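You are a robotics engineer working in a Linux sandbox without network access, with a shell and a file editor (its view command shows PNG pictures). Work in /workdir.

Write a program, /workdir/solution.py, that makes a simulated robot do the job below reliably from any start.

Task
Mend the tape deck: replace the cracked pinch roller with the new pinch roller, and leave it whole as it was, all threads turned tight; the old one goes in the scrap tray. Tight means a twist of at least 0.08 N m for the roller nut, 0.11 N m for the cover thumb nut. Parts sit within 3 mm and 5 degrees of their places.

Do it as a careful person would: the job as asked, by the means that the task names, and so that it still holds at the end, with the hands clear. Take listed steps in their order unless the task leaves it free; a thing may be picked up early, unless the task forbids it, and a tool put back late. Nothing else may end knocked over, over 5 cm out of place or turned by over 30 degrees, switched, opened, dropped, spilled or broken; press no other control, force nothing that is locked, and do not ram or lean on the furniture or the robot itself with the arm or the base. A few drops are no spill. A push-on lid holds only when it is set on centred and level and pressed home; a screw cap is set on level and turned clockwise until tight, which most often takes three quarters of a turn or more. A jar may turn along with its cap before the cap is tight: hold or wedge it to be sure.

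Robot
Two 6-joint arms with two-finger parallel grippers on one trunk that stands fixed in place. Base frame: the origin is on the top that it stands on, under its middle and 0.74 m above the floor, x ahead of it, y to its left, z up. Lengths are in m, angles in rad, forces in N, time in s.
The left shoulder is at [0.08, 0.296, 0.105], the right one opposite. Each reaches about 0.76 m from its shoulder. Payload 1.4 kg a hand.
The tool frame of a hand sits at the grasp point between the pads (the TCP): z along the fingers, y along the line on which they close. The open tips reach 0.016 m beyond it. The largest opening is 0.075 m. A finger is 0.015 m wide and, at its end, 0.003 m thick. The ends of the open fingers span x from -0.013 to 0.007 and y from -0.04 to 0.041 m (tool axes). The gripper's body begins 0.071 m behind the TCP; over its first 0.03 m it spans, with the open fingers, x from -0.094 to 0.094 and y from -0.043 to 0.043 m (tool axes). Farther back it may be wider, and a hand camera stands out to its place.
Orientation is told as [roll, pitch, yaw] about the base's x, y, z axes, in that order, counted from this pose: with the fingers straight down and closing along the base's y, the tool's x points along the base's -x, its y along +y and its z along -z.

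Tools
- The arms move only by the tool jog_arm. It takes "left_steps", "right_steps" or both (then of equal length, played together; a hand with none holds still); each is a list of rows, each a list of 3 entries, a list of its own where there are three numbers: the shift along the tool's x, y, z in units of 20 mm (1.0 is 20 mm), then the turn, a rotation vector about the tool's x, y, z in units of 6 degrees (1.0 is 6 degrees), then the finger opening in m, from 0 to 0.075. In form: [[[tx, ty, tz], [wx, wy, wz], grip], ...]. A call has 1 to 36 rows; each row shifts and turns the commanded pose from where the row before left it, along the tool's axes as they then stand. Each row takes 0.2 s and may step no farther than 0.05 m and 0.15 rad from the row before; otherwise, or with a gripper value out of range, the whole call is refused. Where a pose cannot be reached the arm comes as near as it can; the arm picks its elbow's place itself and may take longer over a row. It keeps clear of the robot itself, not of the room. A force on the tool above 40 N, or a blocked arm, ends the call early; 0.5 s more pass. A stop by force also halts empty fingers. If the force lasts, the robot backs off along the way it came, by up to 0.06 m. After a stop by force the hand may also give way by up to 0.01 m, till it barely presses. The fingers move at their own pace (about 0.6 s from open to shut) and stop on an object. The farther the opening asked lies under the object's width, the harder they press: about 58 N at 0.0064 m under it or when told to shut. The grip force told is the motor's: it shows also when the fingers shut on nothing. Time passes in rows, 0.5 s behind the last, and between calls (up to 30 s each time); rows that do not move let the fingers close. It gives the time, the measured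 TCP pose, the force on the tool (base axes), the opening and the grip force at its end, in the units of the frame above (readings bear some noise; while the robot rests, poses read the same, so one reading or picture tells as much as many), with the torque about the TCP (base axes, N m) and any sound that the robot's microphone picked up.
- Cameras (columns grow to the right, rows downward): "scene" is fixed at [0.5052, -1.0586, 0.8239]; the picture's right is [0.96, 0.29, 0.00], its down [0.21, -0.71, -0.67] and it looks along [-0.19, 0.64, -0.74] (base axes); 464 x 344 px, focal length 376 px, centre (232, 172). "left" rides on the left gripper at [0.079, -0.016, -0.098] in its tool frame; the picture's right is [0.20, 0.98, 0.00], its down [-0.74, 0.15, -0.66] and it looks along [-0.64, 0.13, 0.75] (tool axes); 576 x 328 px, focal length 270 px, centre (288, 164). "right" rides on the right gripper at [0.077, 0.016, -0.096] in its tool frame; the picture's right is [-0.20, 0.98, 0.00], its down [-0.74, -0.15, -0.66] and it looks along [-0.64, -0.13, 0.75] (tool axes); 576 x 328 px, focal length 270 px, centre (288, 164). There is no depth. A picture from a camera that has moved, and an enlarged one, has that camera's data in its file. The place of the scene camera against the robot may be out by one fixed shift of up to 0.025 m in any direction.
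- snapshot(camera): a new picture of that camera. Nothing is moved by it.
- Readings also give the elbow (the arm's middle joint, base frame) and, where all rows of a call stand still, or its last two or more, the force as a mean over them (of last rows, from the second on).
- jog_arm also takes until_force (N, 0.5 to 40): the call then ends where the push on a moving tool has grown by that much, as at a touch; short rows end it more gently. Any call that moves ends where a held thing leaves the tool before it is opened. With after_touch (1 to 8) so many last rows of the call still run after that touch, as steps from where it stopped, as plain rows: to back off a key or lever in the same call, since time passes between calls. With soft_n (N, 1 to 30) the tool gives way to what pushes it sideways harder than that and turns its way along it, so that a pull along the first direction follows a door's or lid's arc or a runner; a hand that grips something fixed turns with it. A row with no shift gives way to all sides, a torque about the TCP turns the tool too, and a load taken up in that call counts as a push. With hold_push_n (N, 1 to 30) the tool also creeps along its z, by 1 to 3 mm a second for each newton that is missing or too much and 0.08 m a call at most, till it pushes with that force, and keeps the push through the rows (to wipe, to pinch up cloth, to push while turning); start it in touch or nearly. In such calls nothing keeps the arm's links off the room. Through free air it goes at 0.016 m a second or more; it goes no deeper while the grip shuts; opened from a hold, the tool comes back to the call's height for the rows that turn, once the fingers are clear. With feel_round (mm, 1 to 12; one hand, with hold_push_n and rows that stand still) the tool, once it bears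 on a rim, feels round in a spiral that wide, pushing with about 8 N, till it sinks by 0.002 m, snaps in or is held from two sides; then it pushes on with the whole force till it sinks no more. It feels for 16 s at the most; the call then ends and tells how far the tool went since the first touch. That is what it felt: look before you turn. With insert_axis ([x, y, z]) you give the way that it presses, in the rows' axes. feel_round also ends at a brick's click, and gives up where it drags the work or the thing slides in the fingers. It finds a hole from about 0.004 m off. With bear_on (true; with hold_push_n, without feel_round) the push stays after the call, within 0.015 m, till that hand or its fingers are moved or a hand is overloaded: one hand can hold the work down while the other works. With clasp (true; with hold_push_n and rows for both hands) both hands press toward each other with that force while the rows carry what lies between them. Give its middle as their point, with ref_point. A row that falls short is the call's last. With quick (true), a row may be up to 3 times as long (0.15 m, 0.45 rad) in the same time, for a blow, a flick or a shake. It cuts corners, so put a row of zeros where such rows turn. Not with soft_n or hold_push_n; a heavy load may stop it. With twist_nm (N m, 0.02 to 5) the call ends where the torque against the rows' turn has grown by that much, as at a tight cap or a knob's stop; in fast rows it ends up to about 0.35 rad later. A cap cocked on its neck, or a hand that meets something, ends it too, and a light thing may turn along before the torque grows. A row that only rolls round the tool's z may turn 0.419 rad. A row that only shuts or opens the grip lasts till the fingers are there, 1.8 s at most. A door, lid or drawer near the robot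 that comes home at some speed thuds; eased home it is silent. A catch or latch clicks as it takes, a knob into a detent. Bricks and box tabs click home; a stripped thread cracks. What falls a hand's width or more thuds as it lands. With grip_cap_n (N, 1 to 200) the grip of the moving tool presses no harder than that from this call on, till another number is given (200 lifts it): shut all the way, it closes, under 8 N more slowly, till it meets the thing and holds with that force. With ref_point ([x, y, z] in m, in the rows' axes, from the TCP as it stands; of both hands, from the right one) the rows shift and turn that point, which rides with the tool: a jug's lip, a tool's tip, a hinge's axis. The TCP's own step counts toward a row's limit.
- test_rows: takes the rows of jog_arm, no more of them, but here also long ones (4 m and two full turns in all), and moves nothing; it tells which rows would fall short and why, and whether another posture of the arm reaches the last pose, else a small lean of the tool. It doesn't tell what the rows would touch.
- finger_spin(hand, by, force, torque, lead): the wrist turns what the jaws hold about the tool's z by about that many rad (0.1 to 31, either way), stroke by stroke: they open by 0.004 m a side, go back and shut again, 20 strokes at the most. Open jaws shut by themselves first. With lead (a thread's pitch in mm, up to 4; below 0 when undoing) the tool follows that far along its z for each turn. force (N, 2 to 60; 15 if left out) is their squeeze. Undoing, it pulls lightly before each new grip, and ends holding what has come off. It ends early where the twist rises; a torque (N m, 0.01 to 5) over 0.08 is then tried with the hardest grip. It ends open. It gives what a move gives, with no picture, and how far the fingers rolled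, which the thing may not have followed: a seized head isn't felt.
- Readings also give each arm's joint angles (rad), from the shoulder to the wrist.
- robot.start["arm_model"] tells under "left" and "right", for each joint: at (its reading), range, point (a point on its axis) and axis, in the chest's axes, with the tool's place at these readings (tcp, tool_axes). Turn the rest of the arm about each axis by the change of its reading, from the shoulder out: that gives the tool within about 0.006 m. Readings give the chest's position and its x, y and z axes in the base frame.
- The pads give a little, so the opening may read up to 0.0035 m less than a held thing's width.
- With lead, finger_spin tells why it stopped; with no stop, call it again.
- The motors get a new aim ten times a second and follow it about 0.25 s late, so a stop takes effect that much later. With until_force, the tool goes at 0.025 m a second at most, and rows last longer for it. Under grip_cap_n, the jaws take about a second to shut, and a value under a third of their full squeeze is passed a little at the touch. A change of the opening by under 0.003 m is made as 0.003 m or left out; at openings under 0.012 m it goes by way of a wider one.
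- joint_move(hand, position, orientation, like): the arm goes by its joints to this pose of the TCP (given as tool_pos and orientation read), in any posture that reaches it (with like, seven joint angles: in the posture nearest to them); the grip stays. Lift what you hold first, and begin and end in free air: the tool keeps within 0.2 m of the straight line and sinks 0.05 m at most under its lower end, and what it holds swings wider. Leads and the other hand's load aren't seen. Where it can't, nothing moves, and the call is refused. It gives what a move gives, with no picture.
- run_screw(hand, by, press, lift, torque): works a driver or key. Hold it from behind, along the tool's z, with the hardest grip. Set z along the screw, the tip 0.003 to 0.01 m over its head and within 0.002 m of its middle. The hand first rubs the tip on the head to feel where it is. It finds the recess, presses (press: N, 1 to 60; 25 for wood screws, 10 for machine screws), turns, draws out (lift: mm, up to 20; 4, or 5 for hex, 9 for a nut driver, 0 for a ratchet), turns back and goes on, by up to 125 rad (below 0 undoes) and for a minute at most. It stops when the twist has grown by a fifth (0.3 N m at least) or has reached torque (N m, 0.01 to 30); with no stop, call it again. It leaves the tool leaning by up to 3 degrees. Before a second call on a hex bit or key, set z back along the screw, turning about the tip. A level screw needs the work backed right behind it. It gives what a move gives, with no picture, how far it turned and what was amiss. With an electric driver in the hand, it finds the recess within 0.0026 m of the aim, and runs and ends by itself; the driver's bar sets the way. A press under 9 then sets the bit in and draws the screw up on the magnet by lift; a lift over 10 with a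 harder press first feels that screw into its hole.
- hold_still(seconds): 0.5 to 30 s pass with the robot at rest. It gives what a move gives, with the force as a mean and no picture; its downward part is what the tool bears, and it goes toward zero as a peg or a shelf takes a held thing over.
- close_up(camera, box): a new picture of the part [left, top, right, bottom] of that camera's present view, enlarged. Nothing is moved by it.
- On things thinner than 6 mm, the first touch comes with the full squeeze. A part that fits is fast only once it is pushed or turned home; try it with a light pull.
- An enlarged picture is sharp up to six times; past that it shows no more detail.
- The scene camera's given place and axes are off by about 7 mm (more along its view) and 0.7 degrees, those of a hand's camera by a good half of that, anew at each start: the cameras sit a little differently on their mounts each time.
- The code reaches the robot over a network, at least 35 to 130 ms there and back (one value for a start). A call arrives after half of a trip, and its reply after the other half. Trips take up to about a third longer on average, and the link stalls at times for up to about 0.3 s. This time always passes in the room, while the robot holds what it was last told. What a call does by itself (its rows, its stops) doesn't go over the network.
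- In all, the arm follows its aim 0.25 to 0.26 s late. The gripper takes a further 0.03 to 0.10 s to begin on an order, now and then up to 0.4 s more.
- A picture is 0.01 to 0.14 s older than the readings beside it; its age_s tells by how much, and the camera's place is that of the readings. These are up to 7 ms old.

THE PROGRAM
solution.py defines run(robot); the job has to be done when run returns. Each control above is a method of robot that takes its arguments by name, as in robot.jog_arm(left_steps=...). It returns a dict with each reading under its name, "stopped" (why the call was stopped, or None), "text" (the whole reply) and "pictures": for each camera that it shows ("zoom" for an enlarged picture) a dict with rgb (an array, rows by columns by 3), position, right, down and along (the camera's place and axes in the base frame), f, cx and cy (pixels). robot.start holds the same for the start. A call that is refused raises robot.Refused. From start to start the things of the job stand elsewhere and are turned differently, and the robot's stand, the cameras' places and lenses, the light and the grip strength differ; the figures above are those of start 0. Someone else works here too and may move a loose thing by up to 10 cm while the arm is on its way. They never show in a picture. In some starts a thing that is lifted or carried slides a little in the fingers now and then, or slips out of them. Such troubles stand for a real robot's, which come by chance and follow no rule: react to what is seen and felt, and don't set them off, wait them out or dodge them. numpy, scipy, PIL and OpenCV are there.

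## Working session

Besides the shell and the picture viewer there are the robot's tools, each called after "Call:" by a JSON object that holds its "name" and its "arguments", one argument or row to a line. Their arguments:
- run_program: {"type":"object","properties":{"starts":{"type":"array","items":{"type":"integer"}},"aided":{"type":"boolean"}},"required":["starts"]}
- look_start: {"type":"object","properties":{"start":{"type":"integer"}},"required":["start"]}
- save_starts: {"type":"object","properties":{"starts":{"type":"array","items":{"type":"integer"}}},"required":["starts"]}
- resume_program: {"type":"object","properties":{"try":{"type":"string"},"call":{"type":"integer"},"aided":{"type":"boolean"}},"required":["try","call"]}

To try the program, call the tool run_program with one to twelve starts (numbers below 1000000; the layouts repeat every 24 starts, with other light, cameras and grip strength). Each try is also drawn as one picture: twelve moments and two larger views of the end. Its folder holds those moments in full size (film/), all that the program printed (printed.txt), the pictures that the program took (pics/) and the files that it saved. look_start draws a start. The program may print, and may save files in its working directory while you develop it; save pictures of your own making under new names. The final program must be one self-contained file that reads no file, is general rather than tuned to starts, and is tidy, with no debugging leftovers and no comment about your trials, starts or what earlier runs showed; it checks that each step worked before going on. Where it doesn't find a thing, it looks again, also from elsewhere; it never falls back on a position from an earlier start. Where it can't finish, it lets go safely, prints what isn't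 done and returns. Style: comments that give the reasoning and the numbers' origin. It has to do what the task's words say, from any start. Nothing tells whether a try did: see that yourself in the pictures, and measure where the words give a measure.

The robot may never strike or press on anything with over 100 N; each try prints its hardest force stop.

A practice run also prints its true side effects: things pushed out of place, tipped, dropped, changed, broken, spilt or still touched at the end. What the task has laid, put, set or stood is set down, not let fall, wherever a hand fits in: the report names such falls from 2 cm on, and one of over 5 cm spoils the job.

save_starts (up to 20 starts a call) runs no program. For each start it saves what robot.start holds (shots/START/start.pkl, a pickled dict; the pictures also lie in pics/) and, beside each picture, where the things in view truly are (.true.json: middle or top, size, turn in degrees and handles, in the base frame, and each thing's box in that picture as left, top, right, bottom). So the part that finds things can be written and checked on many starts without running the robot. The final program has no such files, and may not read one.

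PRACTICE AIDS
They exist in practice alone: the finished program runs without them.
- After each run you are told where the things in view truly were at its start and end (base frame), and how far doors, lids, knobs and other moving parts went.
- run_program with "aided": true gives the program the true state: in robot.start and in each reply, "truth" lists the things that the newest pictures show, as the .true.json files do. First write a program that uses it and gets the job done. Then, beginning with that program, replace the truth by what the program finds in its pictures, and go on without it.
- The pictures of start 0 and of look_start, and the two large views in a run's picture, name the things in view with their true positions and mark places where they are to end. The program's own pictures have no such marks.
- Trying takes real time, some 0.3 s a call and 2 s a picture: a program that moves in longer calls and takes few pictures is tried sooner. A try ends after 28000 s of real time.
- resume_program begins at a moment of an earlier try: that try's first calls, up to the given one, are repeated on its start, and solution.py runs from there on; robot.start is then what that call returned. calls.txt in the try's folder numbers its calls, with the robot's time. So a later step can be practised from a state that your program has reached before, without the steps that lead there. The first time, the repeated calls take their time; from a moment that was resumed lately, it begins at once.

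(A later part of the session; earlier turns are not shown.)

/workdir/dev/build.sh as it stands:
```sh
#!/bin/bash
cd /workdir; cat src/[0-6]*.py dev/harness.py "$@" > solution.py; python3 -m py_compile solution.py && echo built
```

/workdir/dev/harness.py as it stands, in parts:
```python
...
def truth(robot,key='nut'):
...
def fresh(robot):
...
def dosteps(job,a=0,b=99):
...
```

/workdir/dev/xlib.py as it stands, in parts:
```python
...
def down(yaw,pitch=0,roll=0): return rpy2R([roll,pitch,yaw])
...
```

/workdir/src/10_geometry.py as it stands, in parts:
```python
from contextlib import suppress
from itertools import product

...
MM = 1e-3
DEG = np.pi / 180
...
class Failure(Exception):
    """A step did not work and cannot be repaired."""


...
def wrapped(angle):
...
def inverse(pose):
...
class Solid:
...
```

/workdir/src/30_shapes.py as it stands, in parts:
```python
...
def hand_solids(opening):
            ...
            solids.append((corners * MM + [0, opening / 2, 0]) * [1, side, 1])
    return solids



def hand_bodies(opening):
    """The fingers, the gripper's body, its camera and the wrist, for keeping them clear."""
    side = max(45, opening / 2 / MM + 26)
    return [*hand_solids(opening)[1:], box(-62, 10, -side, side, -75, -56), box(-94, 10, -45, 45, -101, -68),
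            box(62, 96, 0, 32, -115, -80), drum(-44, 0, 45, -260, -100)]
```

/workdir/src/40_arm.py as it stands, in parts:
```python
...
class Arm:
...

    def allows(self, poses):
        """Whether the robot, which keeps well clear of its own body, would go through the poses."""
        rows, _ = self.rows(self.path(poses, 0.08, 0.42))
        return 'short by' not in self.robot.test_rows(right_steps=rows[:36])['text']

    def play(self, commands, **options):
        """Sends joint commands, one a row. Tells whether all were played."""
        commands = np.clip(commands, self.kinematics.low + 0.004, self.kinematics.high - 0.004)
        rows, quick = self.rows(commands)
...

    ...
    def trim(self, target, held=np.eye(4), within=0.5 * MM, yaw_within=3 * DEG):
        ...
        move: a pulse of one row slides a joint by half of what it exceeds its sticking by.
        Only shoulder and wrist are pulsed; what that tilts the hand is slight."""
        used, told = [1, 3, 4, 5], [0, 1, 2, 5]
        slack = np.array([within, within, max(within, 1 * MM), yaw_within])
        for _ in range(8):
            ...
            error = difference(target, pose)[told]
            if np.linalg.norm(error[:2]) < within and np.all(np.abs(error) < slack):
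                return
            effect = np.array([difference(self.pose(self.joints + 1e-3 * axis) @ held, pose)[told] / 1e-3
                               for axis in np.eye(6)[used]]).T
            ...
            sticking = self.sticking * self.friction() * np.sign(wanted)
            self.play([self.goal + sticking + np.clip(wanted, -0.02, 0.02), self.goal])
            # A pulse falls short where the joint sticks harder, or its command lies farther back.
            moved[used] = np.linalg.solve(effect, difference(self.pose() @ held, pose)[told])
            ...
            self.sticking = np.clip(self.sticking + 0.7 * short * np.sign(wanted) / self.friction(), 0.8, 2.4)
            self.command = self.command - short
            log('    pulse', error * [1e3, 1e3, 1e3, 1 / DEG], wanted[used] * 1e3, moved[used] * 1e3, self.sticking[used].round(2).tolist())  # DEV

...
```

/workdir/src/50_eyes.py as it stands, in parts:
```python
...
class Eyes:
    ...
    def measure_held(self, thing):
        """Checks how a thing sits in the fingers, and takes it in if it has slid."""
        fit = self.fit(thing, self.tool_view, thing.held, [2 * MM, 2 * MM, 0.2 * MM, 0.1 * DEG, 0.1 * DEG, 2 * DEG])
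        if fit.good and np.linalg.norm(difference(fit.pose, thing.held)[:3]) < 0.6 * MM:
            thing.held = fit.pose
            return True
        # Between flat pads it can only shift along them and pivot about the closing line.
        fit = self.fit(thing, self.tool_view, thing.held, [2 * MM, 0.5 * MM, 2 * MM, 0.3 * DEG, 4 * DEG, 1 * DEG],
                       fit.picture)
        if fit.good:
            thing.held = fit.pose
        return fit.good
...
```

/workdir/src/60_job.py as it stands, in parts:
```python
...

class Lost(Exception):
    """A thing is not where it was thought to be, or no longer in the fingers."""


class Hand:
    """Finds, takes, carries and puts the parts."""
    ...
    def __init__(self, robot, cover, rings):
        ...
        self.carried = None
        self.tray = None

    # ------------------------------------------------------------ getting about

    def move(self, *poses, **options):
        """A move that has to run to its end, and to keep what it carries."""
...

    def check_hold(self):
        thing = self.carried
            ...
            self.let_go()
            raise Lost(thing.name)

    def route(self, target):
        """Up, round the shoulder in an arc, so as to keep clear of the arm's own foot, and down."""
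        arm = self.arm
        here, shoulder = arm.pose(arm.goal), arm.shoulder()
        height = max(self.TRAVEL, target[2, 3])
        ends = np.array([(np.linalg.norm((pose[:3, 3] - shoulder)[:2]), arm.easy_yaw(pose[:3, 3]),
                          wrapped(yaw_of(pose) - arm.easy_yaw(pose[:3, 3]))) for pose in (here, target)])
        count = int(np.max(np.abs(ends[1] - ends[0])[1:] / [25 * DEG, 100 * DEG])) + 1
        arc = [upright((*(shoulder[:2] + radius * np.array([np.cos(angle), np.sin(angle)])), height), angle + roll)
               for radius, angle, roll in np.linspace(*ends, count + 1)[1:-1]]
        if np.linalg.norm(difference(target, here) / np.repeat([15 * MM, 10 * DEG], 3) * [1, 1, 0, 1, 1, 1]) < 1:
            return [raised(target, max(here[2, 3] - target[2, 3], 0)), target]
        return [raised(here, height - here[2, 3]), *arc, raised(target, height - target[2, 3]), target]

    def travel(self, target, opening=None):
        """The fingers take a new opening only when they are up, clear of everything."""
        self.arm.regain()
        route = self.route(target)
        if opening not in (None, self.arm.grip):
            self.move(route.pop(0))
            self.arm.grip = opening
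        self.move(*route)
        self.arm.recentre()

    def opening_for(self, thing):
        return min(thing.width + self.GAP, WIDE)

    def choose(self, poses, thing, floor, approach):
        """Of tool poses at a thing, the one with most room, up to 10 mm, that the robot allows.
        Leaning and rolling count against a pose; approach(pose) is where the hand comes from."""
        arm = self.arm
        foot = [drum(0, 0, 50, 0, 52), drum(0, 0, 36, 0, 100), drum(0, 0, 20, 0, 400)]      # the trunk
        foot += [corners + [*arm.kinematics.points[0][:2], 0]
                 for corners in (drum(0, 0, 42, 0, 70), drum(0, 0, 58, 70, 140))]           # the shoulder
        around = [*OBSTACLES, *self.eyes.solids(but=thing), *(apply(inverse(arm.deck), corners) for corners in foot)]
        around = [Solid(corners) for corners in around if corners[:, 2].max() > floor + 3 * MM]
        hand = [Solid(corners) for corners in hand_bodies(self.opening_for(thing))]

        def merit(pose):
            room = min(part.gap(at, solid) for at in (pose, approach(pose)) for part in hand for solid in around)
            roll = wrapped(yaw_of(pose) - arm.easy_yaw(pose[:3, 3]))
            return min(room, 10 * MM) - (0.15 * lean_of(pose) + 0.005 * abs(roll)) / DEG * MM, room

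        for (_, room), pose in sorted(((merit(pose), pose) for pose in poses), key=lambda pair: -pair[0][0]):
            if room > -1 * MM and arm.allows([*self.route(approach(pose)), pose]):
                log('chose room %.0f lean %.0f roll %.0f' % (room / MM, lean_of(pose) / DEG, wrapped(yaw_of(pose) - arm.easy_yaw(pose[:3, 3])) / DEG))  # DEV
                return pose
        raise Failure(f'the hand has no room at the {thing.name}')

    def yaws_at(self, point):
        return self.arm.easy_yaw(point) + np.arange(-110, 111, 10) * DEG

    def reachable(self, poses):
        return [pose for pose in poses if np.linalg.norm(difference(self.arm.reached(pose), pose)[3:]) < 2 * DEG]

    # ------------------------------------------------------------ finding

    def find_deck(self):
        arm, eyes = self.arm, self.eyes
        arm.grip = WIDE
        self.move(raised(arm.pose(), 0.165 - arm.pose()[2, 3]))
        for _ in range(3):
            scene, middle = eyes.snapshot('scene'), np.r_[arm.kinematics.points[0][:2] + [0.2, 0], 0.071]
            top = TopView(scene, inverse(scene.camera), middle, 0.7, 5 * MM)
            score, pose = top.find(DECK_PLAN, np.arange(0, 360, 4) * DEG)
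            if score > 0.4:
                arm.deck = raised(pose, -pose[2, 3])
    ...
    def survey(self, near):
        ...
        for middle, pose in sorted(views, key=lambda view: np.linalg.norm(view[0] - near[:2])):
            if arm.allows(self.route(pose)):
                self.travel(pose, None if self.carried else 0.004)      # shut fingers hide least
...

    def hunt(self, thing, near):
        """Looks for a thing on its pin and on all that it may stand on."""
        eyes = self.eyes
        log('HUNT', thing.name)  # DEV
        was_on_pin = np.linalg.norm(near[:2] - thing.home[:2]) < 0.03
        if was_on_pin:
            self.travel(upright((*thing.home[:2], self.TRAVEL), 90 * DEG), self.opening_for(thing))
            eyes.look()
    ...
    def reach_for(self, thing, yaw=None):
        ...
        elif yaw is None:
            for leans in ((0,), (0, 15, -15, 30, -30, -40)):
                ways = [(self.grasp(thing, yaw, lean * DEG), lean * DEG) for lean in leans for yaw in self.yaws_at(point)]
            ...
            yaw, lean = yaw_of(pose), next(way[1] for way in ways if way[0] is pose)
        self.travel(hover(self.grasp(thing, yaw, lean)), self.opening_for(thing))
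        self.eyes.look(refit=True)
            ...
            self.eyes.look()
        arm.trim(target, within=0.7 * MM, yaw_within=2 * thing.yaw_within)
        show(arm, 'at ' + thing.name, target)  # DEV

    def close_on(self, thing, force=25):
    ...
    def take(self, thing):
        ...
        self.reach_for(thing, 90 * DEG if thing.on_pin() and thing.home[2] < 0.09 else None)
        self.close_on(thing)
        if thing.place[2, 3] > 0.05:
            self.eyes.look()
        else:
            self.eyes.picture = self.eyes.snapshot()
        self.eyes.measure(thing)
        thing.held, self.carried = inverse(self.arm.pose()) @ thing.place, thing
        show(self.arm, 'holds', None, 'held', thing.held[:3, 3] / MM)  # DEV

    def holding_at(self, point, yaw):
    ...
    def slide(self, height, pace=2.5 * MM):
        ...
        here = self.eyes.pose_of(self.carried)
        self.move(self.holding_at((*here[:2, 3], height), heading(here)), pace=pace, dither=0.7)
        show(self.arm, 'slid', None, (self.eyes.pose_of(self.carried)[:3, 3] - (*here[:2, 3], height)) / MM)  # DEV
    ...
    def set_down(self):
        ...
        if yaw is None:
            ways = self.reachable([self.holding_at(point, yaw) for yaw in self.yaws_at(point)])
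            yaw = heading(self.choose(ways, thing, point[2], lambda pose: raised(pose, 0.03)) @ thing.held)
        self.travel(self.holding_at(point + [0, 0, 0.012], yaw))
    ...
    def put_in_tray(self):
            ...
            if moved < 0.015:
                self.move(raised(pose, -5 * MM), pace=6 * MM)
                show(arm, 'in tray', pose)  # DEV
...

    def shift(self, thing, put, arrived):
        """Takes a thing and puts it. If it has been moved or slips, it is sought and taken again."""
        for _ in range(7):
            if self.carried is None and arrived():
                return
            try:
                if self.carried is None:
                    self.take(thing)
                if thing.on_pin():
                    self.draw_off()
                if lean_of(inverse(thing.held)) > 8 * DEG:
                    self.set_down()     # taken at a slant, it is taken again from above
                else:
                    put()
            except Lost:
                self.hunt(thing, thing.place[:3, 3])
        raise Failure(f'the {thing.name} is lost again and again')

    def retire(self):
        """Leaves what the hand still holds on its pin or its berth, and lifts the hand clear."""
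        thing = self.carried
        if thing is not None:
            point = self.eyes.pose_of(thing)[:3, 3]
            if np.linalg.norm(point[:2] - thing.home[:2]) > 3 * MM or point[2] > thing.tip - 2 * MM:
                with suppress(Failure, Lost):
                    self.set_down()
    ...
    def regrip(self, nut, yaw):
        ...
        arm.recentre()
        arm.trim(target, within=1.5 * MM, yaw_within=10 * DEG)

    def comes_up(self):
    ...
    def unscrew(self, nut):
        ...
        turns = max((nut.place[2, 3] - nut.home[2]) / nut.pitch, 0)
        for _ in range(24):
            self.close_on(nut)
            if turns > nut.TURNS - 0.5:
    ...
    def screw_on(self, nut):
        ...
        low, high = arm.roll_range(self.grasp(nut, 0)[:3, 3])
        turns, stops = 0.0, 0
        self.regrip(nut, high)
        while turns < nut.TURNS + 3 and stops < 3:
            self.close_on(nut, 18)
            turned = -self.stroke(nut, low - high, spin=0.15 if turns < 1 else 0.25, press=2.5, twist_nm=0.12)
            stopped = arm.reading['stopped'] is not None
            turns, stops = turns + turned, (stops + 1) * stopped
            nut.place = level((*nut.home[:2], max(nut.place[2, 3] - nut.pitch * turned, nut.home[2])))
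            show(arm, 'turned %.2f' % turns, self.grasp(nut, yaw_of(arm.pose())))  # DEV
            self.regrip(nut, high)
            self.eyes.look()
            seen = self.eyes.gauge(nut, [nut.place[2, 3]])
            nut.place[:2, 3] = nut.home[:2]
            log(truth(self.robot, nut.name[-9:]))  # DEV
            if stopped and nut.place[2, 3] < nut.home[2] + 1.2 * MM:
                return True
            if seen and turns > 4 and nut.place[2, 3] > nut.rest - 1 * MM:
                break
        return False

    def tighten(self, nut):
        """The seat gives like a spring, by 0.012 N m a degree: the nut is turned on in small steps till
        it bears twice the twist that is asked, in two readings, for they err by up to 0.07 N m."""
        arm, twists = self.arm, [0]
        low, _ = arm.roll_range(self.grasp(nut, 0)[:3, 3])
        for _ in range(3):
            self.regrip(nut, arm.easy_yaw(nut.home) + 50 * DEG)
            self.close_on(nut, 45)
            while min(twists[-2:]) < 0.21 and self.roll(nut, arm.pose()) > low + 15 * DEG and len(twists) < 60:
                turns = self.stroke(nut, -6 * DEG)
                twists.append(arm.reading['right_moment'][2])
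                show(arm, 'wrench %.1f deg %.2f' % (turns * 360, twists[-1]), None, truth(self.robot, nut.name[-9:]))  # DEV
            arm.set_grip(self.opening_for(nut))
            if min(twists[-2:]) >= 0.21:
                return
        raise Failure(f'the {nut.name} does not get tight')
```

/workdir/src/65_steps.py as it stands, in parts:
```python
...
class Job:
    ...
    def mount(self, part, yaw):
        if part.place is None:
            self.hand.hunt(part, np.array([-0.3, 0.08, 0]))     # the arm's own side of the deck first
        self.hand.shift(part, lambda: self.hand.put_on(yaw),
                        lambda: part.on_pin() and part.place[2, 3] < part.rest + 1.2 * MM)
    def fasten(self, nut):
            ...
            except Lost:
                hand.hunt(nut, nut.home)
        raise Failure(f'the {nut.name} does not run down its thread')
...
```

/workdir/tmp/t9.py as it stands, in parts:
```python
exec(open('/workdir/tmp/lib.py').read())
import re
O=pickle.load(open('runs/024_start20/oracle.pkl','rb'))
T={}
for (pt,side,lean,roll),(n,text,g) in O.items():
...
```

```bash
cd /workdir && cp -r src tmp/src_023 && python3 - <<'EOF'
import re
def sub(f,a,b,n=1):
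    s=open(f).read(); assert s.count(a)>=1,(f,a); assert n!=1 or s.count(a)==1,(f,a,s.count(a)); open(f,'w').write(s.replace(a,b))
G='src/10_geometry.py';S='src/30_shapes.py';A='src/40_arm.py';E='src/50_eyes.py';J='src/60_job.py';T='src/65_steps.py'
sub(G,"from contextlib import suppress\n","import re\nfrom contextlib import suppress\n")
sub(G,'''    """A step did not work and cannot be repaired."""
''','''    """A step did not work."""


class Lost(Failure):
    """A thing is not where it was thought to be, or no longer in the fingers."""


class Blocked(Lost):
    """The hand did not get where it was sent."""
''')
sub(J,'''class Lost(Exception):
    """A thing is not where it was thought to be, or no longer in the fingers."""


''','')
sub(S,'''    return solids



def hand_bodies(opening):
    """The fingers, the gripper's body, its camera and the wrist, for keeping them clear."""
    side = max(45, opening / 2 / MM + 26)
    return [*hand_solids(opening)[1:], box(-62, 10, -side, side, -75, -56), box(-94, 10, -45, 45, -101, -68),
            box(62, 96, 0, 32, -115, -80), drum(-44, 0, 45, -260, -100)]
''','''    return solids


def hand_bodies(opening):
    """For keeping them clear: the fingers, which widen and thicken from their tips, the
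    gripper's body, its camera and the wrist."""
    half = opening / 2 / MM
    cuts = [box(back, 7, half, half + thick, z, z)
            for z, back, thick in ((16, -4, 3), (-12, -29, 9), (-40, -52, 22), (-58, -52, 27))]
    fingers = [np.vstack(part) * [1, side, 1] for part in (cuts[:2], cuts[1:]) for side in (-1, 1)]
    side = max(45, half + 27)
    return [*fingers, box(-62, 10, -side, side, -75, -56), box(-94, 10, -45, 45, -101, -68),
            box(62, 96, 0, 32, -115, -80), drum(-44, 0, 45, -260, -100)]
''')
sub(A,'''    def allows(self, poses):
        """Whether the robot, which keeps well clear of its own body, would go through the poses."""
        rows, _ = self.rows(self.path(poses, 0.08, 0.42))
        return 'short by' not in self.robot.test_rows(right_steps=rows[:36])['text']
''','''    def leeway(self, poses):
        """The robot keeps well clear of its own body. This is how far it would let the hand stray
        at the end of a way through the poses, in steps of 4 mm; under zero if it would not get there."""
        path = self.path(poses, 0.1, 0.42)
        count = len(self.rows(path)[0])
        strays = [self.joints_for(nudged(poses[-1], size * MM * way), path[-1])
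                  for size in (4, 8) for way in np.vstack([np.eye(6)[:2], -np.eye(6)[:3]])]
        text = self.robot.test_rows(right_steps=self.rows([*path, *strays])[0][:36])['text']
        short = re.search(r'fall short: row (\\d+)', text)
        return 4 * MM * ((int(short[1]) - 1 - count) // 5 if short else 2)
''')
sub(A,"self.kinematics.low + 0.004, self.kinematics.high - 0.004","self.kinematics.low + 0.012, self.kinematics.high - 0.012")
sub(A,'''        Only shoulder and wrist are pulsed; what that tilts the hand is slight."""
        used, told = [1, 3, 4, 5], [0, 1, 2, 5]
''','''        Only shoulder and wrist are pulsed; what that tilts the hand is slight. A miss of over
        8 mm is not friction's doing, and is not pushed against."""
        used, told, bias = [1, 3, 4, 5], [0, 1, 2, 5], np.zeros(6)
''')
sub(A,'''            if np.linalg.norm(error[:2]) < within and np.all(np.abs(error) < slack):
                return
''','''            if np.linalg.norm(error[:2]) < within and np.all(np.abs(error) < slack) or np.abs(error[:3]).max() > 8 * MM:
                return
''')
sub(A,'''            self.play([self.goal + sticking + np.clip(wanted, -0.02, 0.02), self.goal])
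''','''            if not self.play([self.goal + sticking + np.clip(wanted, -0.02, 0.02), self.goal]):
                return
''')
sub(A,'''            self.command = self.command - short
''','''            short = np.clip(bias + short, -0.01, 0.01) - bias
            self.command, bias = self.command - short, bias + short
''')
sub(E,'''        fit = self.fit(thing, self.tool_view, thing.held, [2 * MM, 2 * MM, 0.2 * MM, 0.1 * DEG, 0.1 * DEG, 2 * DEG])
        if fit.good and np.linalg.norm(difference(fit.pose, thing.held)[:3]) < 0.6 * MM:
            thing.held = fit.pose
            return True
        # Between flat pads it can only shift along them and pivot about the closing line.
        fit = self.fit(thing, self.tool_view, thing.held, [2 * MM, 0.5 * MM, 2 * MM, 0.3 * DEG, 4 * DEG, 1 * DEG],
                       fit.picture)
        if fit.good:
''','''        fit = self.fit(thing, self.tool_view, thing.held, [2 * MM, 2 * MM, 0.2 * MM, 0.1 * DEG, 0.1 * DEG, 2 * DEG])
        if not fit.good or np.linalg.norm(difference(fit.pose, thing.held)[:3]) > 0.6 * MM:
            # Between flat pads it can only shift along them and pivot about the closing line.
            slid = self.fit(thing, self.tool_view, thing.held, [2 * MM, 0.5 * MM, 2 * MM, 0.3 * DEG, 4 * DEG, 1 * DEG],
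                            fit.picture)
            fit = slid if slid.count > 0.9 * fit.count else fit
        if fit.good:
''')

s=open(J).read()
a=s.index("    def move(self, *poses, **options):");b=s.index("    def check_hold(self):")
s=s[:a]+'''    def move(self, *poses, slack=0.011, **options):
        """A move that has to arrive, and to keep what it carries. Near its own body or a joint's
        end the robot may cut it short; it is then taken up again, slowly."""
        arm = self.arm
        played = arm.move(*poses, **options)
        for _ in range(2):
            if not played and not arm.reading['stopped']:
                played = arm.move(poses[-1], pace=6 * MM)
        self.check_hold()
        miss = np.linalg.norm((arm.pose() - poses[-1])[:3, 3])
        if miss > 6 * MM: show(arm, 'MISS', poses[-1])  # DEV
        if arm.reading['stopped'] or miss > slack:
            self.shunned.append(poses[-1])
            raise Blocked('the hand is blocked')

'''+s[b:]
s=s.replace("raise Lost(thing.name)","raise Lost(f'the {thing.name} is lost')")
s=s.replace("        self.tray = None\n","        self.tray = None\n        self.shunned = []       # poses that the hand did not get to\n")
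a=s.index("    def route(self, target):");b=s.index("    def opening_for(self, thing):")
s=s[:a]+'''    def route(self, target):
        """Up, round the shoulder in an arc, so as to keep clear of the arm's own foot, and down."""
        arm = self.arm
        here, shoulder = arm.pose(arm.goal), arm.shoulder()
        height = max(self.TRAVEL, target[2, 3])
        if np.linalg.norm(difference(target, here) / np.repeat([15 * MM, 10 * DEG], 3) * [1, 1, 0, 1, 1, 1]) < 1:
            height = max(here[2, 3], target[2, 3])
        ends = np.array([(np.linalg.norm((pose[:3, 3] - shoulder)[:2]), arm.easy_yaw(pose[:3, 3]),
                          wrapped(yaw_of(pose) - arm.easy_yaw(pose[:3, 3]))) for pose in (here, target)])
        count = int(np.max(np.abs(ends[1] - ends[0])[1:] / [25 * DEG, 100 * DEG])) + 1
        arc = [upright((*(shoulder[:2] + radius * np.array([np.cos(angle), np.sin(angle)])), height), angle + roll)
               for radius, angle, roll in np.linspace(*ends, count + 1)[1:-1]]
        return [raised(here, height - here[2, 3]), *arc, raised(target, height - target[2, 3]), target]

    def travel(self, target, opening=None):
        """The fingers take a new opening only when they are up, clear of everything."""
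        arm = self.arm
        up, *across, target = self.route(target)
        if up[2, 3] > arm.pose(arm.goal)[2, 3] + 3 * MM:
            self.move(up, pace=0.015)
        arm.regain()
        arm.grip = opening or arm.grip
        self.move(*across)
        arm.recentre()
        if target[2, 3] < across[-1][2, 3] - 1 * MM:
            self.move(target, pace=0.012)

'''+s[b:]
a=s.index("    def choose(self, poses, thing, floor, approach):");b=s.index("    # ------------------------------------------------------------ finding")
s=s[:a]+'''    def choose(self, poses, thing, floor, approach):
        """Of tool poses at a thing, the one with most room, up to 10 mm, from all that stands about
        and from the robot itself; approach(pose) is where the hand comes from."""
        arm = self.arm
        foot = [drum(0, 0, 50, 0, 52), drum(0, 0, 36, 0, 100), drum(0, 0, 20, 0, 400)]      # the trunk
        foot += [corners + [*arm.kinematics.points[0][:2], 0]
                 for corners in (drum(0, 0, 42, 0, 70), drum(0, 0, 58, 70, 140))]           # the shoulder
        around = [*OBSTACLES, *self.eyes.solids(but=thing), *(apply(inverse(arm.deck), corners) for corners in foot)]
        around = [Solid(corners) for corners in around if corners[:, 2].max() > floor + 3 * MM]
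        hand = [Solid(corners) for corners in hand_bodies(self.opening_for(thing))]

        def cost(pose):
            """Leaning and rolling count against a pose, and so does having been blocked near it."""
            roll = wrapped(yaw_of(pose) - arm.easy_yaw(pose[:3, 3]))
            blocked = sum(np.linalg.norm(difference(pose, other) / np.repeat([0.05, 25 * DEG], 3)) < 1
                          for other in self.shunned)
            return ((0.15 * lean_of(pose) + 0.005 * abs(roll)) / DEG + 10 * blocked) * MM

        def room(pose, least):
            """The slower checks are left out once the room is known to be under the least."""
            gap = min(part.gap(at, solid) for at in (pose, approach(pose)) for part in hand for solid in around)
            if gap < least or np.linalg.norm(difference(arm.reached(pose), pose)[3:]) > 2 * DEG:
                return -1
            return min(gap, arm.leeway([*self.route(approach(pose)), pose]) + 2 * MM)

        best, merit = None, -1
        for pose in sorted(poses, key=cost):
            least = max(merit + cost(pose), -1 * MM)
            if least < 10 * MM and (found := room(pose, least)) > least:
                best, merit = pose, found - cost(pose)
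        if best is None:
            raise Failure(f'the hand has no room at the {thing.name}')
        log('chose room %.0f lean %.0f roll %.0f' % ((merit + cost(best)) / MM, lean_of(best) / DEG, wrapped(yaw_of(best) - arm.easy_yaw(best[:3, 3])) / DEG))  # DEV
        return best

    def yaws_at(self, point):
        return self.arm.easy_yaw(point) + np.arange(-110, 111, 10) * DEG

'''+s[b:]
s=s.replace("            if arm.allows(self.route(pose)):","            if arm.leeway(self.route(pose)) > 0:")
a=s.index("            for leans in ((0,), (0, 15");b=s.index("        self.travel(hover(self.grasp(thing, yaw, lean))")
s=s[:a]+'''            ways = list(product(self.yaws_at(point), np.array([0, 15, -15, 30, -30, -40]) * DEG))
            poses = [self.grasp(thing, *way) for way in ways]
            best = self.choose(poses, thing, point[2], hover)
            yaw, lean = next(way for way, pose in zip(ways, poses) if pose is best)
'''+s[b:]
s=s.replace('''        arm.trim(target, within=0.7 * MM, yaw_within=2 * thing.yaw_within)
        show(arm, 'at ' + thing.name, target)  # DEV
''','''        self.settle(target, 0.7 * MM, 2 * thing.yaw_within)
        show(arm, 'at ' + thing.name, target)  # DEV

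    def settle(self, target, within, yaw_within):
        self.arm.trim(target, within=within, yaw_within=yaw_within)
        if np.linalg.norm((self.arm.pose() - target)[:3, 3]) > 4 * MM:
            self.shunned.append(target)
            raise Blocked('the hand is blocked')
''')
s=s.replace("        arm.trim(target, within=1.5 * MM, yaw_within=10 * DEG)\n","        self.settle(target, 1.5 * MM, 10 * DEG)\n")
s=s.replace('''        self.close_on(thing)
        if thing.place[2, 3] > 0.05:
            self.eyes.look()
        else:
            self.eyes.picture = self.eyes.snapshot()
        self.eyes.measure(thing)
''','''        self.close_on(thing)
        if thing.place[2, 3] > 0.05:
            self.eyes.look()
        else:
            self.eyes.picture = self.eyes.snapshot()
        tool = self.arm.pose()
        thing.place[:2, 3] -= tool[:2, 1] * apply(inverse(tool), thing.place[:3, 3])[1]     # the fingers centre it
        self.eyes.measure(thing)
''')
s=s.replace("heading(here)), pace=pace, dither=0.7)","heading(here)), slack=1, pace=pace, dither=0.7)")
s=s.replace('''            ways = self.reachable([self.holding_at(point, yaw) for yaw in self.yaws_at(point)])
''','''            ways = [self.holding_at(point, yaw) for yaw in self.yaws_at(point)]
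''')
s=s.replace("self.move(raised(pose, -5 * MM), pace=6 * MM)","self.move(raised(pose, -5 * MM), slack=0.02, pace=6 * MM)")
a=s.index("    def shift(self, thing, put, arrived):");b=s.index("    def retire(self):")
s=s[:a]+'''    def shift(self, thing, put, arrived):
        """Takes a thing and puts it. If it has been moved or slips, it is sought and taken again."""
        lost = thing.place is None
        for _ in range(8):
            try:
                if lost:
                    self.hunt(thing)
                    lost = False
                if self.carried is None:
                    if arrived():
                        return
                    self.take(thing)
                if thing.on_pin():
                    self.draw_off()
                if lean_of(inverse(thing.held)) > 8 * DEG:
                    self.set_down()     # taken at a slant, it is taken again from above
                else:
                    put()
            except Lost:
                log('LOST', __import__('traceback').format_exc()[-420:])  # DEV
                lost = self.carried is None
        raise Failure(f'the {thing.name} is lost again and again')

'''+s[b:]
s=s.replace("    def hunt(self, thing, near):\n","    def hunt(self, thing):\n")
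s=s.replace('''        was_on_pin = np.linalg.norm(near[:2] - thing.home[:2]) < 0.03
        if was_on_pin:
''','''        # What has not been seen yet is sought on the arm's own side of the deck first.
        near = np.array([-0.3, 0.08, 0]) if thing.place is None else thing.place[:3, 3]
        if np.linalg.norm(near[:2] - thing.home[:2]) < 0.03:
''')
s=s.replace("with suppress(Failure, Lost):","with suppress(Failure):")
a=s.index("        for _ in range(24):\n            self.close_on(nut)");b=s.index("    def tighten(self, nut):")
s=s[:a]+'''        stops = 0
        for _ in range(24):
            self.close_on(nut)
            if turns > nut.TURNS - 0.5:
                held = inverse(arm.pose()) @ level(nut.place[:3, 3], yaw)
                if self.comes_up():
                    nut.held, self.carried = held, nut
                    return
            # Near the top, a nut that turns hard is a free one jammed on its stud. The wrist's own
            # friction may read as such a twist, so the limit is widened after each stop.
            limit = {'twist_nm': 0.15 + 0.06 * stops} if turns > nut.TURNS - 1.3 else {}
            turns += self.stroke(nut, high - yaw, **limit)
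            stops += arm.reading['stopped'] is not None
            nut.place[2, 3] = min(nut.home[2] + nut.pitch * turns, nut.rest)
            show(arm, 'turned %.2f' % turns, self.grasp(nut, high))  # DEV
            yaw = low
            self.regrip(nut, yaw)
        raise Failure(f'the {nut.name} does not come off')

    def screw_on(self, nut):
        """Runs a nut that rests on its stud down, with a light press and a grip that slips before a
        thread takes harm. Tells whether it got to its seat, and neither jammed nor spun on top."""
        arm = self.arm
        low, high = arm.roll_range(self.grasp(nut, 0)[:3, 3])
        turns, stops = 0.0, 0
        self.regrip(nut, high)
        while turns < nut.TURNS + 3 and stops < 5:
            twist = 0.12 + 0.05 * min(stops, 2)
            self.close_on(nut, 160 * twist)         # the pads slip at 0.009 N m for each newton
            turned = -self.stroke(nut, low - high, 0.15 if turns < 1 or stops else 0.25, press=2.5, twist_nm=twist)
            stopped = arm.reading['stopped'] is not None
            turns, stops = turns + turned, stops + stopped
            nut.place = level((*nut.home[:2], max(nut.place[2, 3] - nut.pitch * turned, nut.home[2])))
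            show(arm, 'turned %.2f' % turns, self.grasp(nut, yaw_of(arm.pose())))  # DEV
            self.regrip(nut, high)
            self.eyes.look()
            seen = self.eyes.gauge(nut, [nut.place[2, 3]])
            nut.place[:2, 3] = nut.home[:2]
            log(truth(self.robot, nut.name[-9:]))  # DEV
            if stopped and nut.place[2, 3] < nut.home[2] + 1.2 * MM and (turns > nut.TURNS - 0.3 or stops > 2):
                return True
            if seen and turns > 4 and nut.place[2, 3] > nut.rest - 1 * MM:
                break
        return False

'''+s[b:]
open(J,'w').write(s)
sub(T,'''        if part.place is None:
            self.hand.hunt(part, np.array([-0.3, 0.08, 0]))     # the arm's own side of the deck first
''','')
sub(T,"hand.hunt(nut, nut.home)","hand.hunt(nut)")
EOF
grep -n "def box" -A6 src/20_edges.py; cat > tmp/t8.py <<'EOF'
exec(open('/workdir/tmp/lib.py').read())
O=pickle.load(open('runs/024_start20/oracle.pkl','rb'))
job=loadstate('023_start3/s10');arm=job.hand.arm;hand=job.hand;hand.shunned=[]
def lee(poses):
    p=poses[-1];k=min(O,key=lambda k:np.linalg.norm(difference(O[k][2],p)*[1,1,1,.1,.1,.1]))
    if np.linalg.norm(difference(O[k][2],p)*[1,1,1,.1,.1,.1])>.012: return .008
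    n,text,g=O[k];m=re.search(r'fall short: row (\d+)',text)
    return min(4*MM*((int(m[1])-1-n)//5 if m else 2),.008)
arm.leeway=lee
def pick(r,point):
    r.place=level(np.array(point)*MM);p=r.place[:3,3]
    ways=list(product(hand.yaws_at(p),np.array([0,15,-15,30,-30,-40])*DEG));poses=[hand.grasp(r,*w) for w in ways]
    print(r.name,point,end=' ');t=time.time()
    try: b=hand.choose(poses,r,p[2],lambda pose:backed(pose,r.height+.018));print('    ',np.degrees(next(w for w,q in zip(ways,poses) if q is b)),'%.1fs'%(time.time()-t))
    except Failure as e: print(e)
if __name__=='__main__':
  for pt in ((-231,5,0),(-245,45,0),(-402,69,0),(-378,-10,0),(-125,-10,68.5)): pick(job.new_roller,pt)
  job.new_roller.place=level(job.new_roller.home)
  for part in (job.roller_nut,job.spacer): pick(part,part.berth/MM)
  job.cover.place=level(job.cover.home)
  for part in (job.left_nut,job.right_nut): pick(part,part.berth/MM)
EOF
python3 tmp/t8.py
```

```text
32:def box(x0, x1, y0, y1, z0, z1):
33-    return np.array([(x, y, z) for x in (x0, x1) for y in (y0, y1) for z in (z0, z1)]) * MM
34-
35-
36-def drum(x, y, radius, z0, z1):
37-    return np.vstack([circle((x, y, z), radius, 12, 0)[:, :3] for z in (z0, z1)])
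38-
new roller (-231, 5, 0) chose room 10 lean 30 roll 19
     [112.47  30.  ] 2.1s
new roller (-245, 45, 0) chose room 10 lean 0 roll 40
     [136.82   0.  ] 0.3s
new roller (-402, 69, 0) chose room 10 lean 30 roll 51
     [183.71 -30.  ] 1.1s
new roller (-378, -10, 0) chose room 10 lean 0 roll -60
     [85.31  0.  ] 0.2s
new roller (-125, -10, 68.5) chose room 9 lean 0 roll 80
     [126.25   0.  ] 0.4s
roller nut [118.  -14.   68.5] chose room 10 lean 0 roll 20
     [36.42  0.  ] 0.2s
spacer [120.   72.   68.5] chose room 10 lean 0 roll 60
     [88.44  0.  ] 0.2s
left thumb nut [-66.   64.   68.5] chose room 10 lean 0 roll 30
     [78.29  0.  ] 0.2s
right thumb nut [66.  64.  68.5] chose room 10 lean 0 roll 30
     [61.57  0.  ] 0.2s
```

```bash
cd /workdir && cat > tmp/t13.py <<'EOF'
__name__='x'
exec(open('/workdir/tmp/t8.py').read())
r=job.new_roller
for lean in (15,-15,30,-30,-40):
    r.place=level((0,0,0));r.held=inverse(hand.grasp(r,0,lean*DEG))@r.place;hand.carried=r
    p=r.berth
    print(lean,end=' ')
    try: hand.choose([hand.holding_at(p,y) for y in hand.yaws_at(p)],r,p[2],lambda pose:raised(pose,.03))
    except Failure as e: print(e)
EOF
python3 tmp/t13.py; cat > dev/e17.py <<'EOF'
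def loosen_probe(hand,nut):
    arm=hand.arm
    hand.regrip(nut,arm.easy_yaw(nut.home)-20*DEG);hand.close_on(nut,45)
    for _ in range(12):
        hand.stroke(nut,2.5*DEG);show(arm,'PROBE',None,truth(hand.robot,nut.name[-9:]))
    arm.set_grip(hand.opening_for(nut))
def main(robot):
    job=fresh(robot)
    try: dosteps(job)
    finally: job.hand.retire()
EOF
dev/build.sh dev/e11.py
```

```text
15 chose room 8 lean 15 roll 59
-15 chose room 10 lean 15 roll 101
30 chose room 8 lean 30 roll 58
-30 chose room 10 lean 30 roll 52
-40 chose room 10 lean 40 roll 52
built
```

Call:
{"name": "run_program", "arguments": {
  "starts": [43,44,49,35,24,26,52,30,55,33,58,60],
  "aided": true
}}

```text
start 43: the program ran to its end; ended at 518 s after 262 calls; force stops 0; side effects: none; picture: runs/025_start43/film.png
truly, at the start (base frame, m): new pinch roller middle [0.139, -0.214, 0.007], turned 49.0 degrees; head cover middle [0.297, -0.382, 0.09], turned -46.0 degrees; cover thumb nut middle [0.248, -0.332, 0.116], turned -46.0 degrees; cover thumb nut middle [0.346, -0.432, 0.117], turned 4.0 degrees; deck scrap top [0.525, -0.553, 0.004], turned -6.0 degrees; tape deck middle [0.36, -0.321, 0.062], turned -46.0 degrees; scrap tray middle [0.525, -0.553, 0.013], turned -6.0 degrees; leaflet middle [0.501, -0.07, 0.133], turned -43.0 degrees
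truly, at the end (base frame, m): new pinch roller middle [0.139, -0.214, 0.007], turned 49.0 degrees; nylon spacer middle [0.432, -0.418, 0.072], turned -48.0 degrees; head cover middle [0.391, -0.291, 0.089], turned 44.0 degrees; roller nut middle [0.368, -0.476, 0.074], turned -52.0 degrees; cover thumb nut middle [0.296, -0.291, 0.075], turned 143.0 degrees; cover thumb nut middle [0.388, -0.385, 0.075], turned -5.0 degrees; cracked pinch roller middle [0.308, -0.399, 0.08], turned -46.0 degrees; deck scrap top [0.525, -0.553, 0.004], turned -6.0 degrees; scrap tray middle [0.525, -0.553, 0.013], turned -6.0 degrees; tape deck middle [0.36, -0.321, 0.062], turned -46.0 degrees; leaflet middle [0.501, -0.07, 0.133], turned -43.0 degrees
EXC <run_path>.Blocked: the hand is blocked

start 44: the program ran to its end; ended at 647 s after 326 calls; force stops 0; side effects: none; picture: runs/025_start44/film.png
truly, at the start (base frame, m): new pinch roller middle [0.063, -0.047, 0.007], turned -149.0 degrees; head cover middle [0.298, -0.38, 0.09], turned -45.0 degrees; cover thumb nut middle [0.249, -0.331, 0.116], turned -45.0 degrees; cover thumb nut middle [0.348, -0.43, 0.116], turned -45.0 degrees; deck scrap top [0.631, -0.566, 0.004], turned -55.0 degrees; tape deck middle [0.361, -0.318, 0.062], turned -45.0 degrees
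truly, at the end (base frame, m): nylon spacer middle [0.434, -0.416, 0.072], turned -48.0 degrees; head cover middle [0.391, -0.286, 0.089], turned 45.0 degrees; roller nut middle [0.372, -0.474, 0.074], turned -59.0 degrees; cover thumb nut middle [0.296, -0.29, 0.075], turned 1.0 degrees; cover thumb nut middle [0.389, -0.381, 0.075], turned -119.0 degrees; cracked pinch roller middle [0.201, -0.299, 0.075], turned -39.0 degrees; deck scrap top [0.631, -0.566, 0.004], turned -55.0 degrees; tape deck middle [0.361, -0.318, 0.062], turned -45.0 degrees; leaflet middle [0.6, -0.128, 0.133], turned -59.0 degrees
EXC <run_path>.Failure: the cracked roller is lost again and again

start 49: the program ran to its end; ended at 1225 s after 707 calls; force stops 0; side effects: none; picture: runs/025_start49/film.png
truly, at the start (base frame, m): new pinch roller middle [0.157, -0.18, 0.007], turned -26.0 degrees; head cover middle [0.298, -0.381, 0.09], turned -45.0 degrees; cover thumb nut middle [0.248, -0.331, 0.116], turned -45.0 degrees; cover thumb nut middle [0.347, -0.431, 0.116], turned -42.0 degrees; deck scrap top [0.493, -0.567, 0.004], turned -54.0 degrees; tape deck middle [0.36, -0.319, 0.062], turned -45.0 degrees; scrap tray middle [0.493, -0.567, 0.013], turned -54.0 degrees
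truly, at the end (base frame, m): head cover middle [0.297, -0.382, 0.089], turned -45.0 degrees; cover thumb nut middle [0.248, -0.331, 0.116], turned -32.0 degrees; cover thumb nut middle [0.347, -0.431, 0.116], turned -124.0 degrees; cracked pinch roller middle [0.48, -0.569, 0.011], turned 129.0 degrees; deck scrap top [0.493, -0.567, 0.004], turned -54.0 degrees; tape deck middle [0.36, -0.319, 0.062], turned -45.0 degrees; scrap tray middle [0.493, -0.567, 0.013], turned -54.0 degrees; leaflet middle [0.633, -0.158, 0.133], turned -51.0 degrees

start 35: the program ran to its end; ended at 526 s after 267 calls; force stops 0; side effects: none; picture: runs/025_start35/film.png
truly, at the start (base frame, m): new pinch roller middle [0.024, -0.121, 0.007], turned 19.0 degrees; head cover middle [0.298, -0.38, 0.09], turned -45.0 degrees; cover thumb nut middle [0.249, -0.331, 0.116], turned -45.0 degrees; cover thumb nut middle [0.348, -0.43, 0.116], turned -68.0 degrees; deck scrap top [0.428, -0.657, 0.004], turned -45.0 degrees; tape deck middle [0.361, -0.318, 0.062], turned -45.0 degrees; scrap tray middle [0.428, -0.657, 0.013], turned -45.0 degrees; leaflet middle [0.521, -0.035, 0.133], turned -54.0 degrees
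truly, at the end (base frame, m): new pinch roller middle [0.024, -0.121, 0.007], turned 19.0 degrees; nylon spacer middle [0.434, -0.415, 0.072], turned -48.0 degrees; head cover middle [0.391, -0.287, 0.089], turned 45.0 degrees; roller nut middle [0.37, -0.471, 0.074], turned -55.0 degrees; cover thumb nut middle [0.389, -0.381, 0.075], turned 138.0 degrees; cracked pinch roller middle [0.31, -0.397, 0.08], turned -45.0 degrees; deck scrap top [0.428, -0.657, 0.004], turned -45.0 degrees; tape deck middle [0.361, -0.318, 0.062], turned -45.0 degrees; scrap tray middle [0.428, -0.657, 0.013], turned -45.0 degrees; leaflet middle [0.521, -0.035, 0.133], turned -54.0 degrees
EXC <run_path>.Blocked: the hand is blocked

start 24: the program ran to its end; ended at 859 s after 501 calls; force stops 0; side effects: none; picture: runs/025_start24/film.png
truly, at the start (base frame, m): new pinch roller middle [0.117, -0.137, 0.007], turned -136.0 degrees; head cover middle [0.298, -0.381, 0.09], turned -45.0 degrees; cover thumb nut middle [0.249, -0.331, 0.116], turned -45.0 degrees; cover thumb nut middle [0.348, -0.43, 0.116], turned -69.0 degrees; deck scrap top [0.442, -0.64, 0.004], turned -82.0 degrees; tape deck middle [0.36, -0.318, 0.062], turned -45.0 degrees; scrap tray middle [0.442, -0.64, 0.013], turned -82.0 degrees; leaflet middle [0.55, -0.099, 0.133], turned -43.0 degrees
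truly, at the end (base frame, m): new pinch roller middle [0.309, -0.398, 0.08], turned -167.0 degrees; nylon spacer middle [0.309, -0.398, 0.09], turned 64.0 degrees; head cover middle [0.395, -0.287, 0.089], turned 45.0 degrees; roller nut middle [0.309, -0.398, 0.099], turned -28.0 degrees; cover thumb nut middle [0.296, -0.288, 0.075], turned -3.0 degrees; cover thumb nut middle [0.389, -0.382, 0.075], turned 166.0 degrees; cracked pinch roller middle [0.442, -0.64, 0.011], turned -32.0 degrees; deck scrap top [0.442, -0.64, 0.004], turned -82.0 degrees; tape deck middle [0.36, -0.318, 0.062], turned -45.0 degrees; leaflet middle [0.55, -0.099, 0.133], turned -43.0 degrees; scrap tray middle [0.442, -0.64, 0.013], turned -82.0 degrees
EXC <run_path>.Failure: the head cover is lost again and again

start 26: the program ran to its end; ended at 1200 s after 713 calls; force stops 0; side effects: none; picture: runs/025_start26/film.png
truly, at the start (base frame, m): new pinch roller middle [0.159, -0.162, 0.007], turned -79.0 degrees; head cover middle [0.293, -0.385, 0.09], turned -47.0 degrees; cover thumb nut middle [0.245, -0.334, 0.116], turned -47.0 degrees; cover thumb nut middle [0.341, -0.436, 0.117], turned 102.0 degrees; deck scrap top [0.488, -0.604, 0.004], turned -54.0 degrees; tape deck middle [0.357, -0.325, 0.062], turned -47.0 degrees; scrap tray middle [0.488, -0.604, 0.013], turned -54.0 degrees; leaflet middle [0.557, -0.086, 0.133], turned -52.0 degrees
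truly, at the end (base frame, m): head cover middle [0.291, -0.385, 0.089], turned -47.0 degrees; cover thumb nut middle [0.245, -0.334, 0.116], turned 106.0 degrees; cover thumb nut middle [0.341, -0.436, 0.116], turned 162.0 degrees; cracked pinch roller middle [0.481, -0.604, 0.011], turned -7.0 degrees; deck scrap top [0.488, -0.604, 0.004], turned -54.0 degrees; tape deck middle [0.357, -0.325, 0.062], turned -47.0 degrees; scrap tray middle [0.488, -0.604, 0.013], turned -54.0 degrees; leaflet middle [0.557, -0.086, 0.133], turned -52.0 degrees

start 52: the program ran to its end; ended at 1240 s after 740 calls; force stops 0; side effects: none; picture: runs/025_start52/film.png
truly, at the start (base frame, m): new pinch roller middle [0.172, -0.109, 0.007], turned -103.0 degrees; head cover middle [0.298, -0.38, 0.09], turned -45.0 degrees; cover thumb nut middle [0.249, -0.331, 0.116], turned -45.0 degrees; cover thumb nut middle [0.348, -0.43, 0.116], turned -66.0 degrees; deck scrap top [0.571, -0.492, 0.004], turned -47.0 degrees; tape deck middle [0.361, -0.318, 0.062], turned -45.0 degrees; scrap tray middle [0.571, -0.492, 0.013], turned -47.0 degrees
truly, at the end (base frame, m): head cover middle [0.298, -0.381, 0.089], turned -45.0 degrees; cover thumb nut middle [0.249, -0.331, 0.116], turned -34.0 degrees; cover thumb nut middle [0.348, -0.43, 0.116], turned -143.0 degrees; cracked pinch roller middle [0.564, -0.502, 0.011], turned 137.0 degrees; deck scrap top [0.572, -0.492, 0.004], turned -47.0 degrees; tape deck middle [0.361, -0.318, 0.062], turned -45.0 degrees; scrap tray middle [0.572, -0.492, 0.013], turned -47.0 degrees; leaflet middle [0.558, -0.144, 0.133], turned -45.0 degrees

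start 30: the program ran to its end; ended at 1238 s after 736 calls; force stops 0; side effects: none; picture: runs/025_start30/film.png
truly, at the start (base frame, m): new pinch roller middle [0.258, -0.114, 0.007], turned -122.0 degrees; head cover middle [0.298, -0.38, 0.09], turned -45.0 degrees; cover thumb nut middle [0.249, -0.331, 0.116], turned -45.0 degrees; cover thumb nut middle [0.348, -0.43, 0.116], turned -45.0 degrees; deck scrap top [0.511, -0.561, 0.004], turned -25.0 degrees; tape deck middle [0.361, -0.318, 0.062], turned -45.0 degrees; leaflet middle [0.514, -0.026, 0.133], turned -51.0 degrees; scrap tray middle [0.511, -0.561, 0.013], turned -25.0 degrees
truly, at the end (base frame, m): head cover middle [0.297, -0.38, 0.089], turned -46.0 degrees; cover thumb nut middle [0.348, -0.43, 0.116], turned -117.0 degrees; cracked pinch roller middle [0.505, -0.558, 0.011], turned 131.0 degrees; deck scrap top [0.511, -0.561, 0.004], turned -25.0 degrees; tape deck middle [0.361, -0.318, 0.062], turned -45.0 degrees; scrap tray middle [0.511, -0.561, 0.013], turned -25.0 degrees; leaflet middle [0.514, -0.026, 0.133], turned -51.0 degrees

start 55: the program ran to its end; ended at 30 s after 17 calls; force stops 0; side effects: none; picture: runs/025_start55/film.png
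truly, at the start (base frame, m): new pinch roller middle [0.212, -0.037, 0.007], turned 164.0 degrees; head cover middle [0.298, -0.38, 0.089], turned -45.0 degrees; cover thumb nut middle [0.249, -0.331, 0.116], turned -45.0 degrees; cover thumb nut middle [0.348, -0.43, 0.116], turned -75.0 degrees; deck scrap top [0.633, -0.484, 0.004], turned -83.0 degrees; tape deck middle [0.361, -0.318, 0.062], turned -45.0 degrees
truly, at the end (base frame, m): new pinch roller middle [0.212, -0.037, 0.007], turned 164.0 degrees; head cover middle [0.298, -0.38, 0.089], turned -45.0 degrees; cover thumb nut middle [0.249, -0.331, 0.116], turned -45.0 degrees; cover thumb nut middle [0.348, -0.43, 0.116], turned -75.0 degrees; deck scrap top [0.633, -0.484, 0.004], turned -83.0 degrees; tape deck middle [0.361, -0.318, 0.062], turned -45.0 degrees
EXC <run_path>.Failure: the tape deck was not found

start 33: the program ran to its end; ended at 570 s after 305 calls; force stops 1, the hardest at 40 N; side effects: none; picture: runs/025_start33/film.png
truly, at the start (base frame, m): new pinch roller middle [0.243, -0.057, 0.007], turned 58.0 degrees; head cover middle [0.298, -0.38, 0.09], turned -45.0 degrees; cover thumb nut middle [0.249, -0.331, 0.116], turned -45.0 degrees; cover thumb nut middle [0.348, -0.43, 0.117], turned 76.0 degrees; deck scrap top [0.585, -0.599, 0.004], turned -35.0 degrees; tape deck middle [0.361, -0.318, 0.062], turned -45.0 degrees; scrap tray middle [0.585, -0.599, 0.013], turned -35.0 degrees
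truly, at the end (base frame, m): nylon spacer middle [0.581, -0.453, 0.004], turned -159.0 degrees; head cover middle [0.392, -0.288, 0.089], turned 45.0 degrees; roller nut middle [0.37, -0.471, 0.074], turned -71.0 degrees; cover thumb nut middle [0.298, -0.289, 0.075], turned 24.0 degrees; cover thumb nut middle [0.391, -0.382, 0.075], turned 168.0 degrees; cracked pinch roller middle [0.31, -0.397, 0.08], turned -45.0 degrees; deck scrap top [0.585, -0.599, 0.004], turned -35.0 degrees; scrap tray middle [0.585, -0.599, 0.013], turned -35.0 degrees; leaflet middle [0.657, -0.193, 0.133], turned -50.0 degrees; tape deck middle [0.361, -0.318, 0.062], turned -45.0 degrees
EXC <run_path>.Failure: the spacer sticks on its pin

start 58: the program ran to its end; ended at 1834 s after 913 calls; force stops 0; side effects: none; picture: runs/025_start58/film.png
truly, at the start (base frame, m): new pinch roller middle [0.132, -0.087, 0.007], turned 5.0 degrees; head cover middle [0.298, -0.381, 0.09], turned -45.0 degrees; cover thumb nut middle [0.249, -0.331, 0.116], turned -45.0 degrees; cover thumb nut middle [0.348, -0.431, 0.116], turned -48.0 degrees; deck scrap top [0.567, -0.568, 0.004], turned -22.0 degrees; tape deck middle [0.36, -0.319, 0.062], turned -45.0 degrees; leaflet middle [0.521, -0.026, 0.133], turned -46.0 degrees; scrap tray middle [0.567, -0.568, 0.013], turned -22.0 degrees
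truly, at the end (base frame, m): head cover middle [0.298, -0.381, 0.09], turned -45.0 degrees; cover thumb nut middle [0.249, -0.331, 0.116], turned -125.0 degrees; cover thumb nut middle [0.388, -0.382, 0.075], turned -80.0 degrees; cracked pinch roller middle [0.568, -0.563, 0.011], turned -5.0 degrees; deck scrap top [0.567, -0.568, 0.004], turned -22.0 degrees; tape deck middle [0.36, -0.319, 0.062], turned -45.0 degrees; leaflet middle [0.521, -0.026, 0.133], turned -46.0 degrees; scrap tray middle [0.567, -0.568, 0.013], turned -22.0 degrees
EXC <run_path>.Failure: the left thumb nut does not come off

start 60: the program ran to its end; ended at 625 s after 329 calls; force stops 0; side effects: none; picture: runs/025_start60/film.png
truly, at the start (base frame, m): new pinch roller middle [0.211, -0.079, 0.007], turned 97.0 degrees; head cover middle [0.298, -0.38, 0.09], turned -45.0 degrees; cover thumb nut middle [0.249, -0.331, 0.116], turned -45.0 degrees; cover thumb nut middle [0.348, -0.43, 0.116], turned -45.0 degrees; deck scrap top [0.606, -0.496, 0.004], turned -71.0 degrees; tape deck middle [0.361, -0.318, 0.062], turned -45.0 degrees; leaflet middle [0.546, -0.067, 0.133], turned -41.0 degrees; scrap tray middle [0.606, -0.496, 0.013], turned -71.0 degrees
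truly, at the end (base frame, m): new pinch roller middle [0.211, -0.079, 0.007], turned 97.0 degrees; nylon spacer middle [0.436, -0.415, 0.072], turned -46.0 degrees; head cover middle [0.356, -0.289, 0.092], turned 4.0 degrees; roller nut middle [0.374, -0.475, 0.074], turned -125.0 degrees; cover thumb nut middle [0.284, -0.255, 0.075], turned -25.0 degrees; cover thumb nut middle [0.391, -0.382, 0.075], turned -77.0 degrees; cracked pinch roller middle [0.195, -0.308, 0.075], turned -16.0 degrees; deck scrap top [0.606, -0.496, 0.004], turned -71.0 degrees; tape deck middle [0.361, -0.318, 0.062], turned -45.0 degrees; leaflet middle [0.546, -0.067, 0.133], turned -41.0 degrees
EXC <run_path>.Failure: the cracked roller is lost again and again
```

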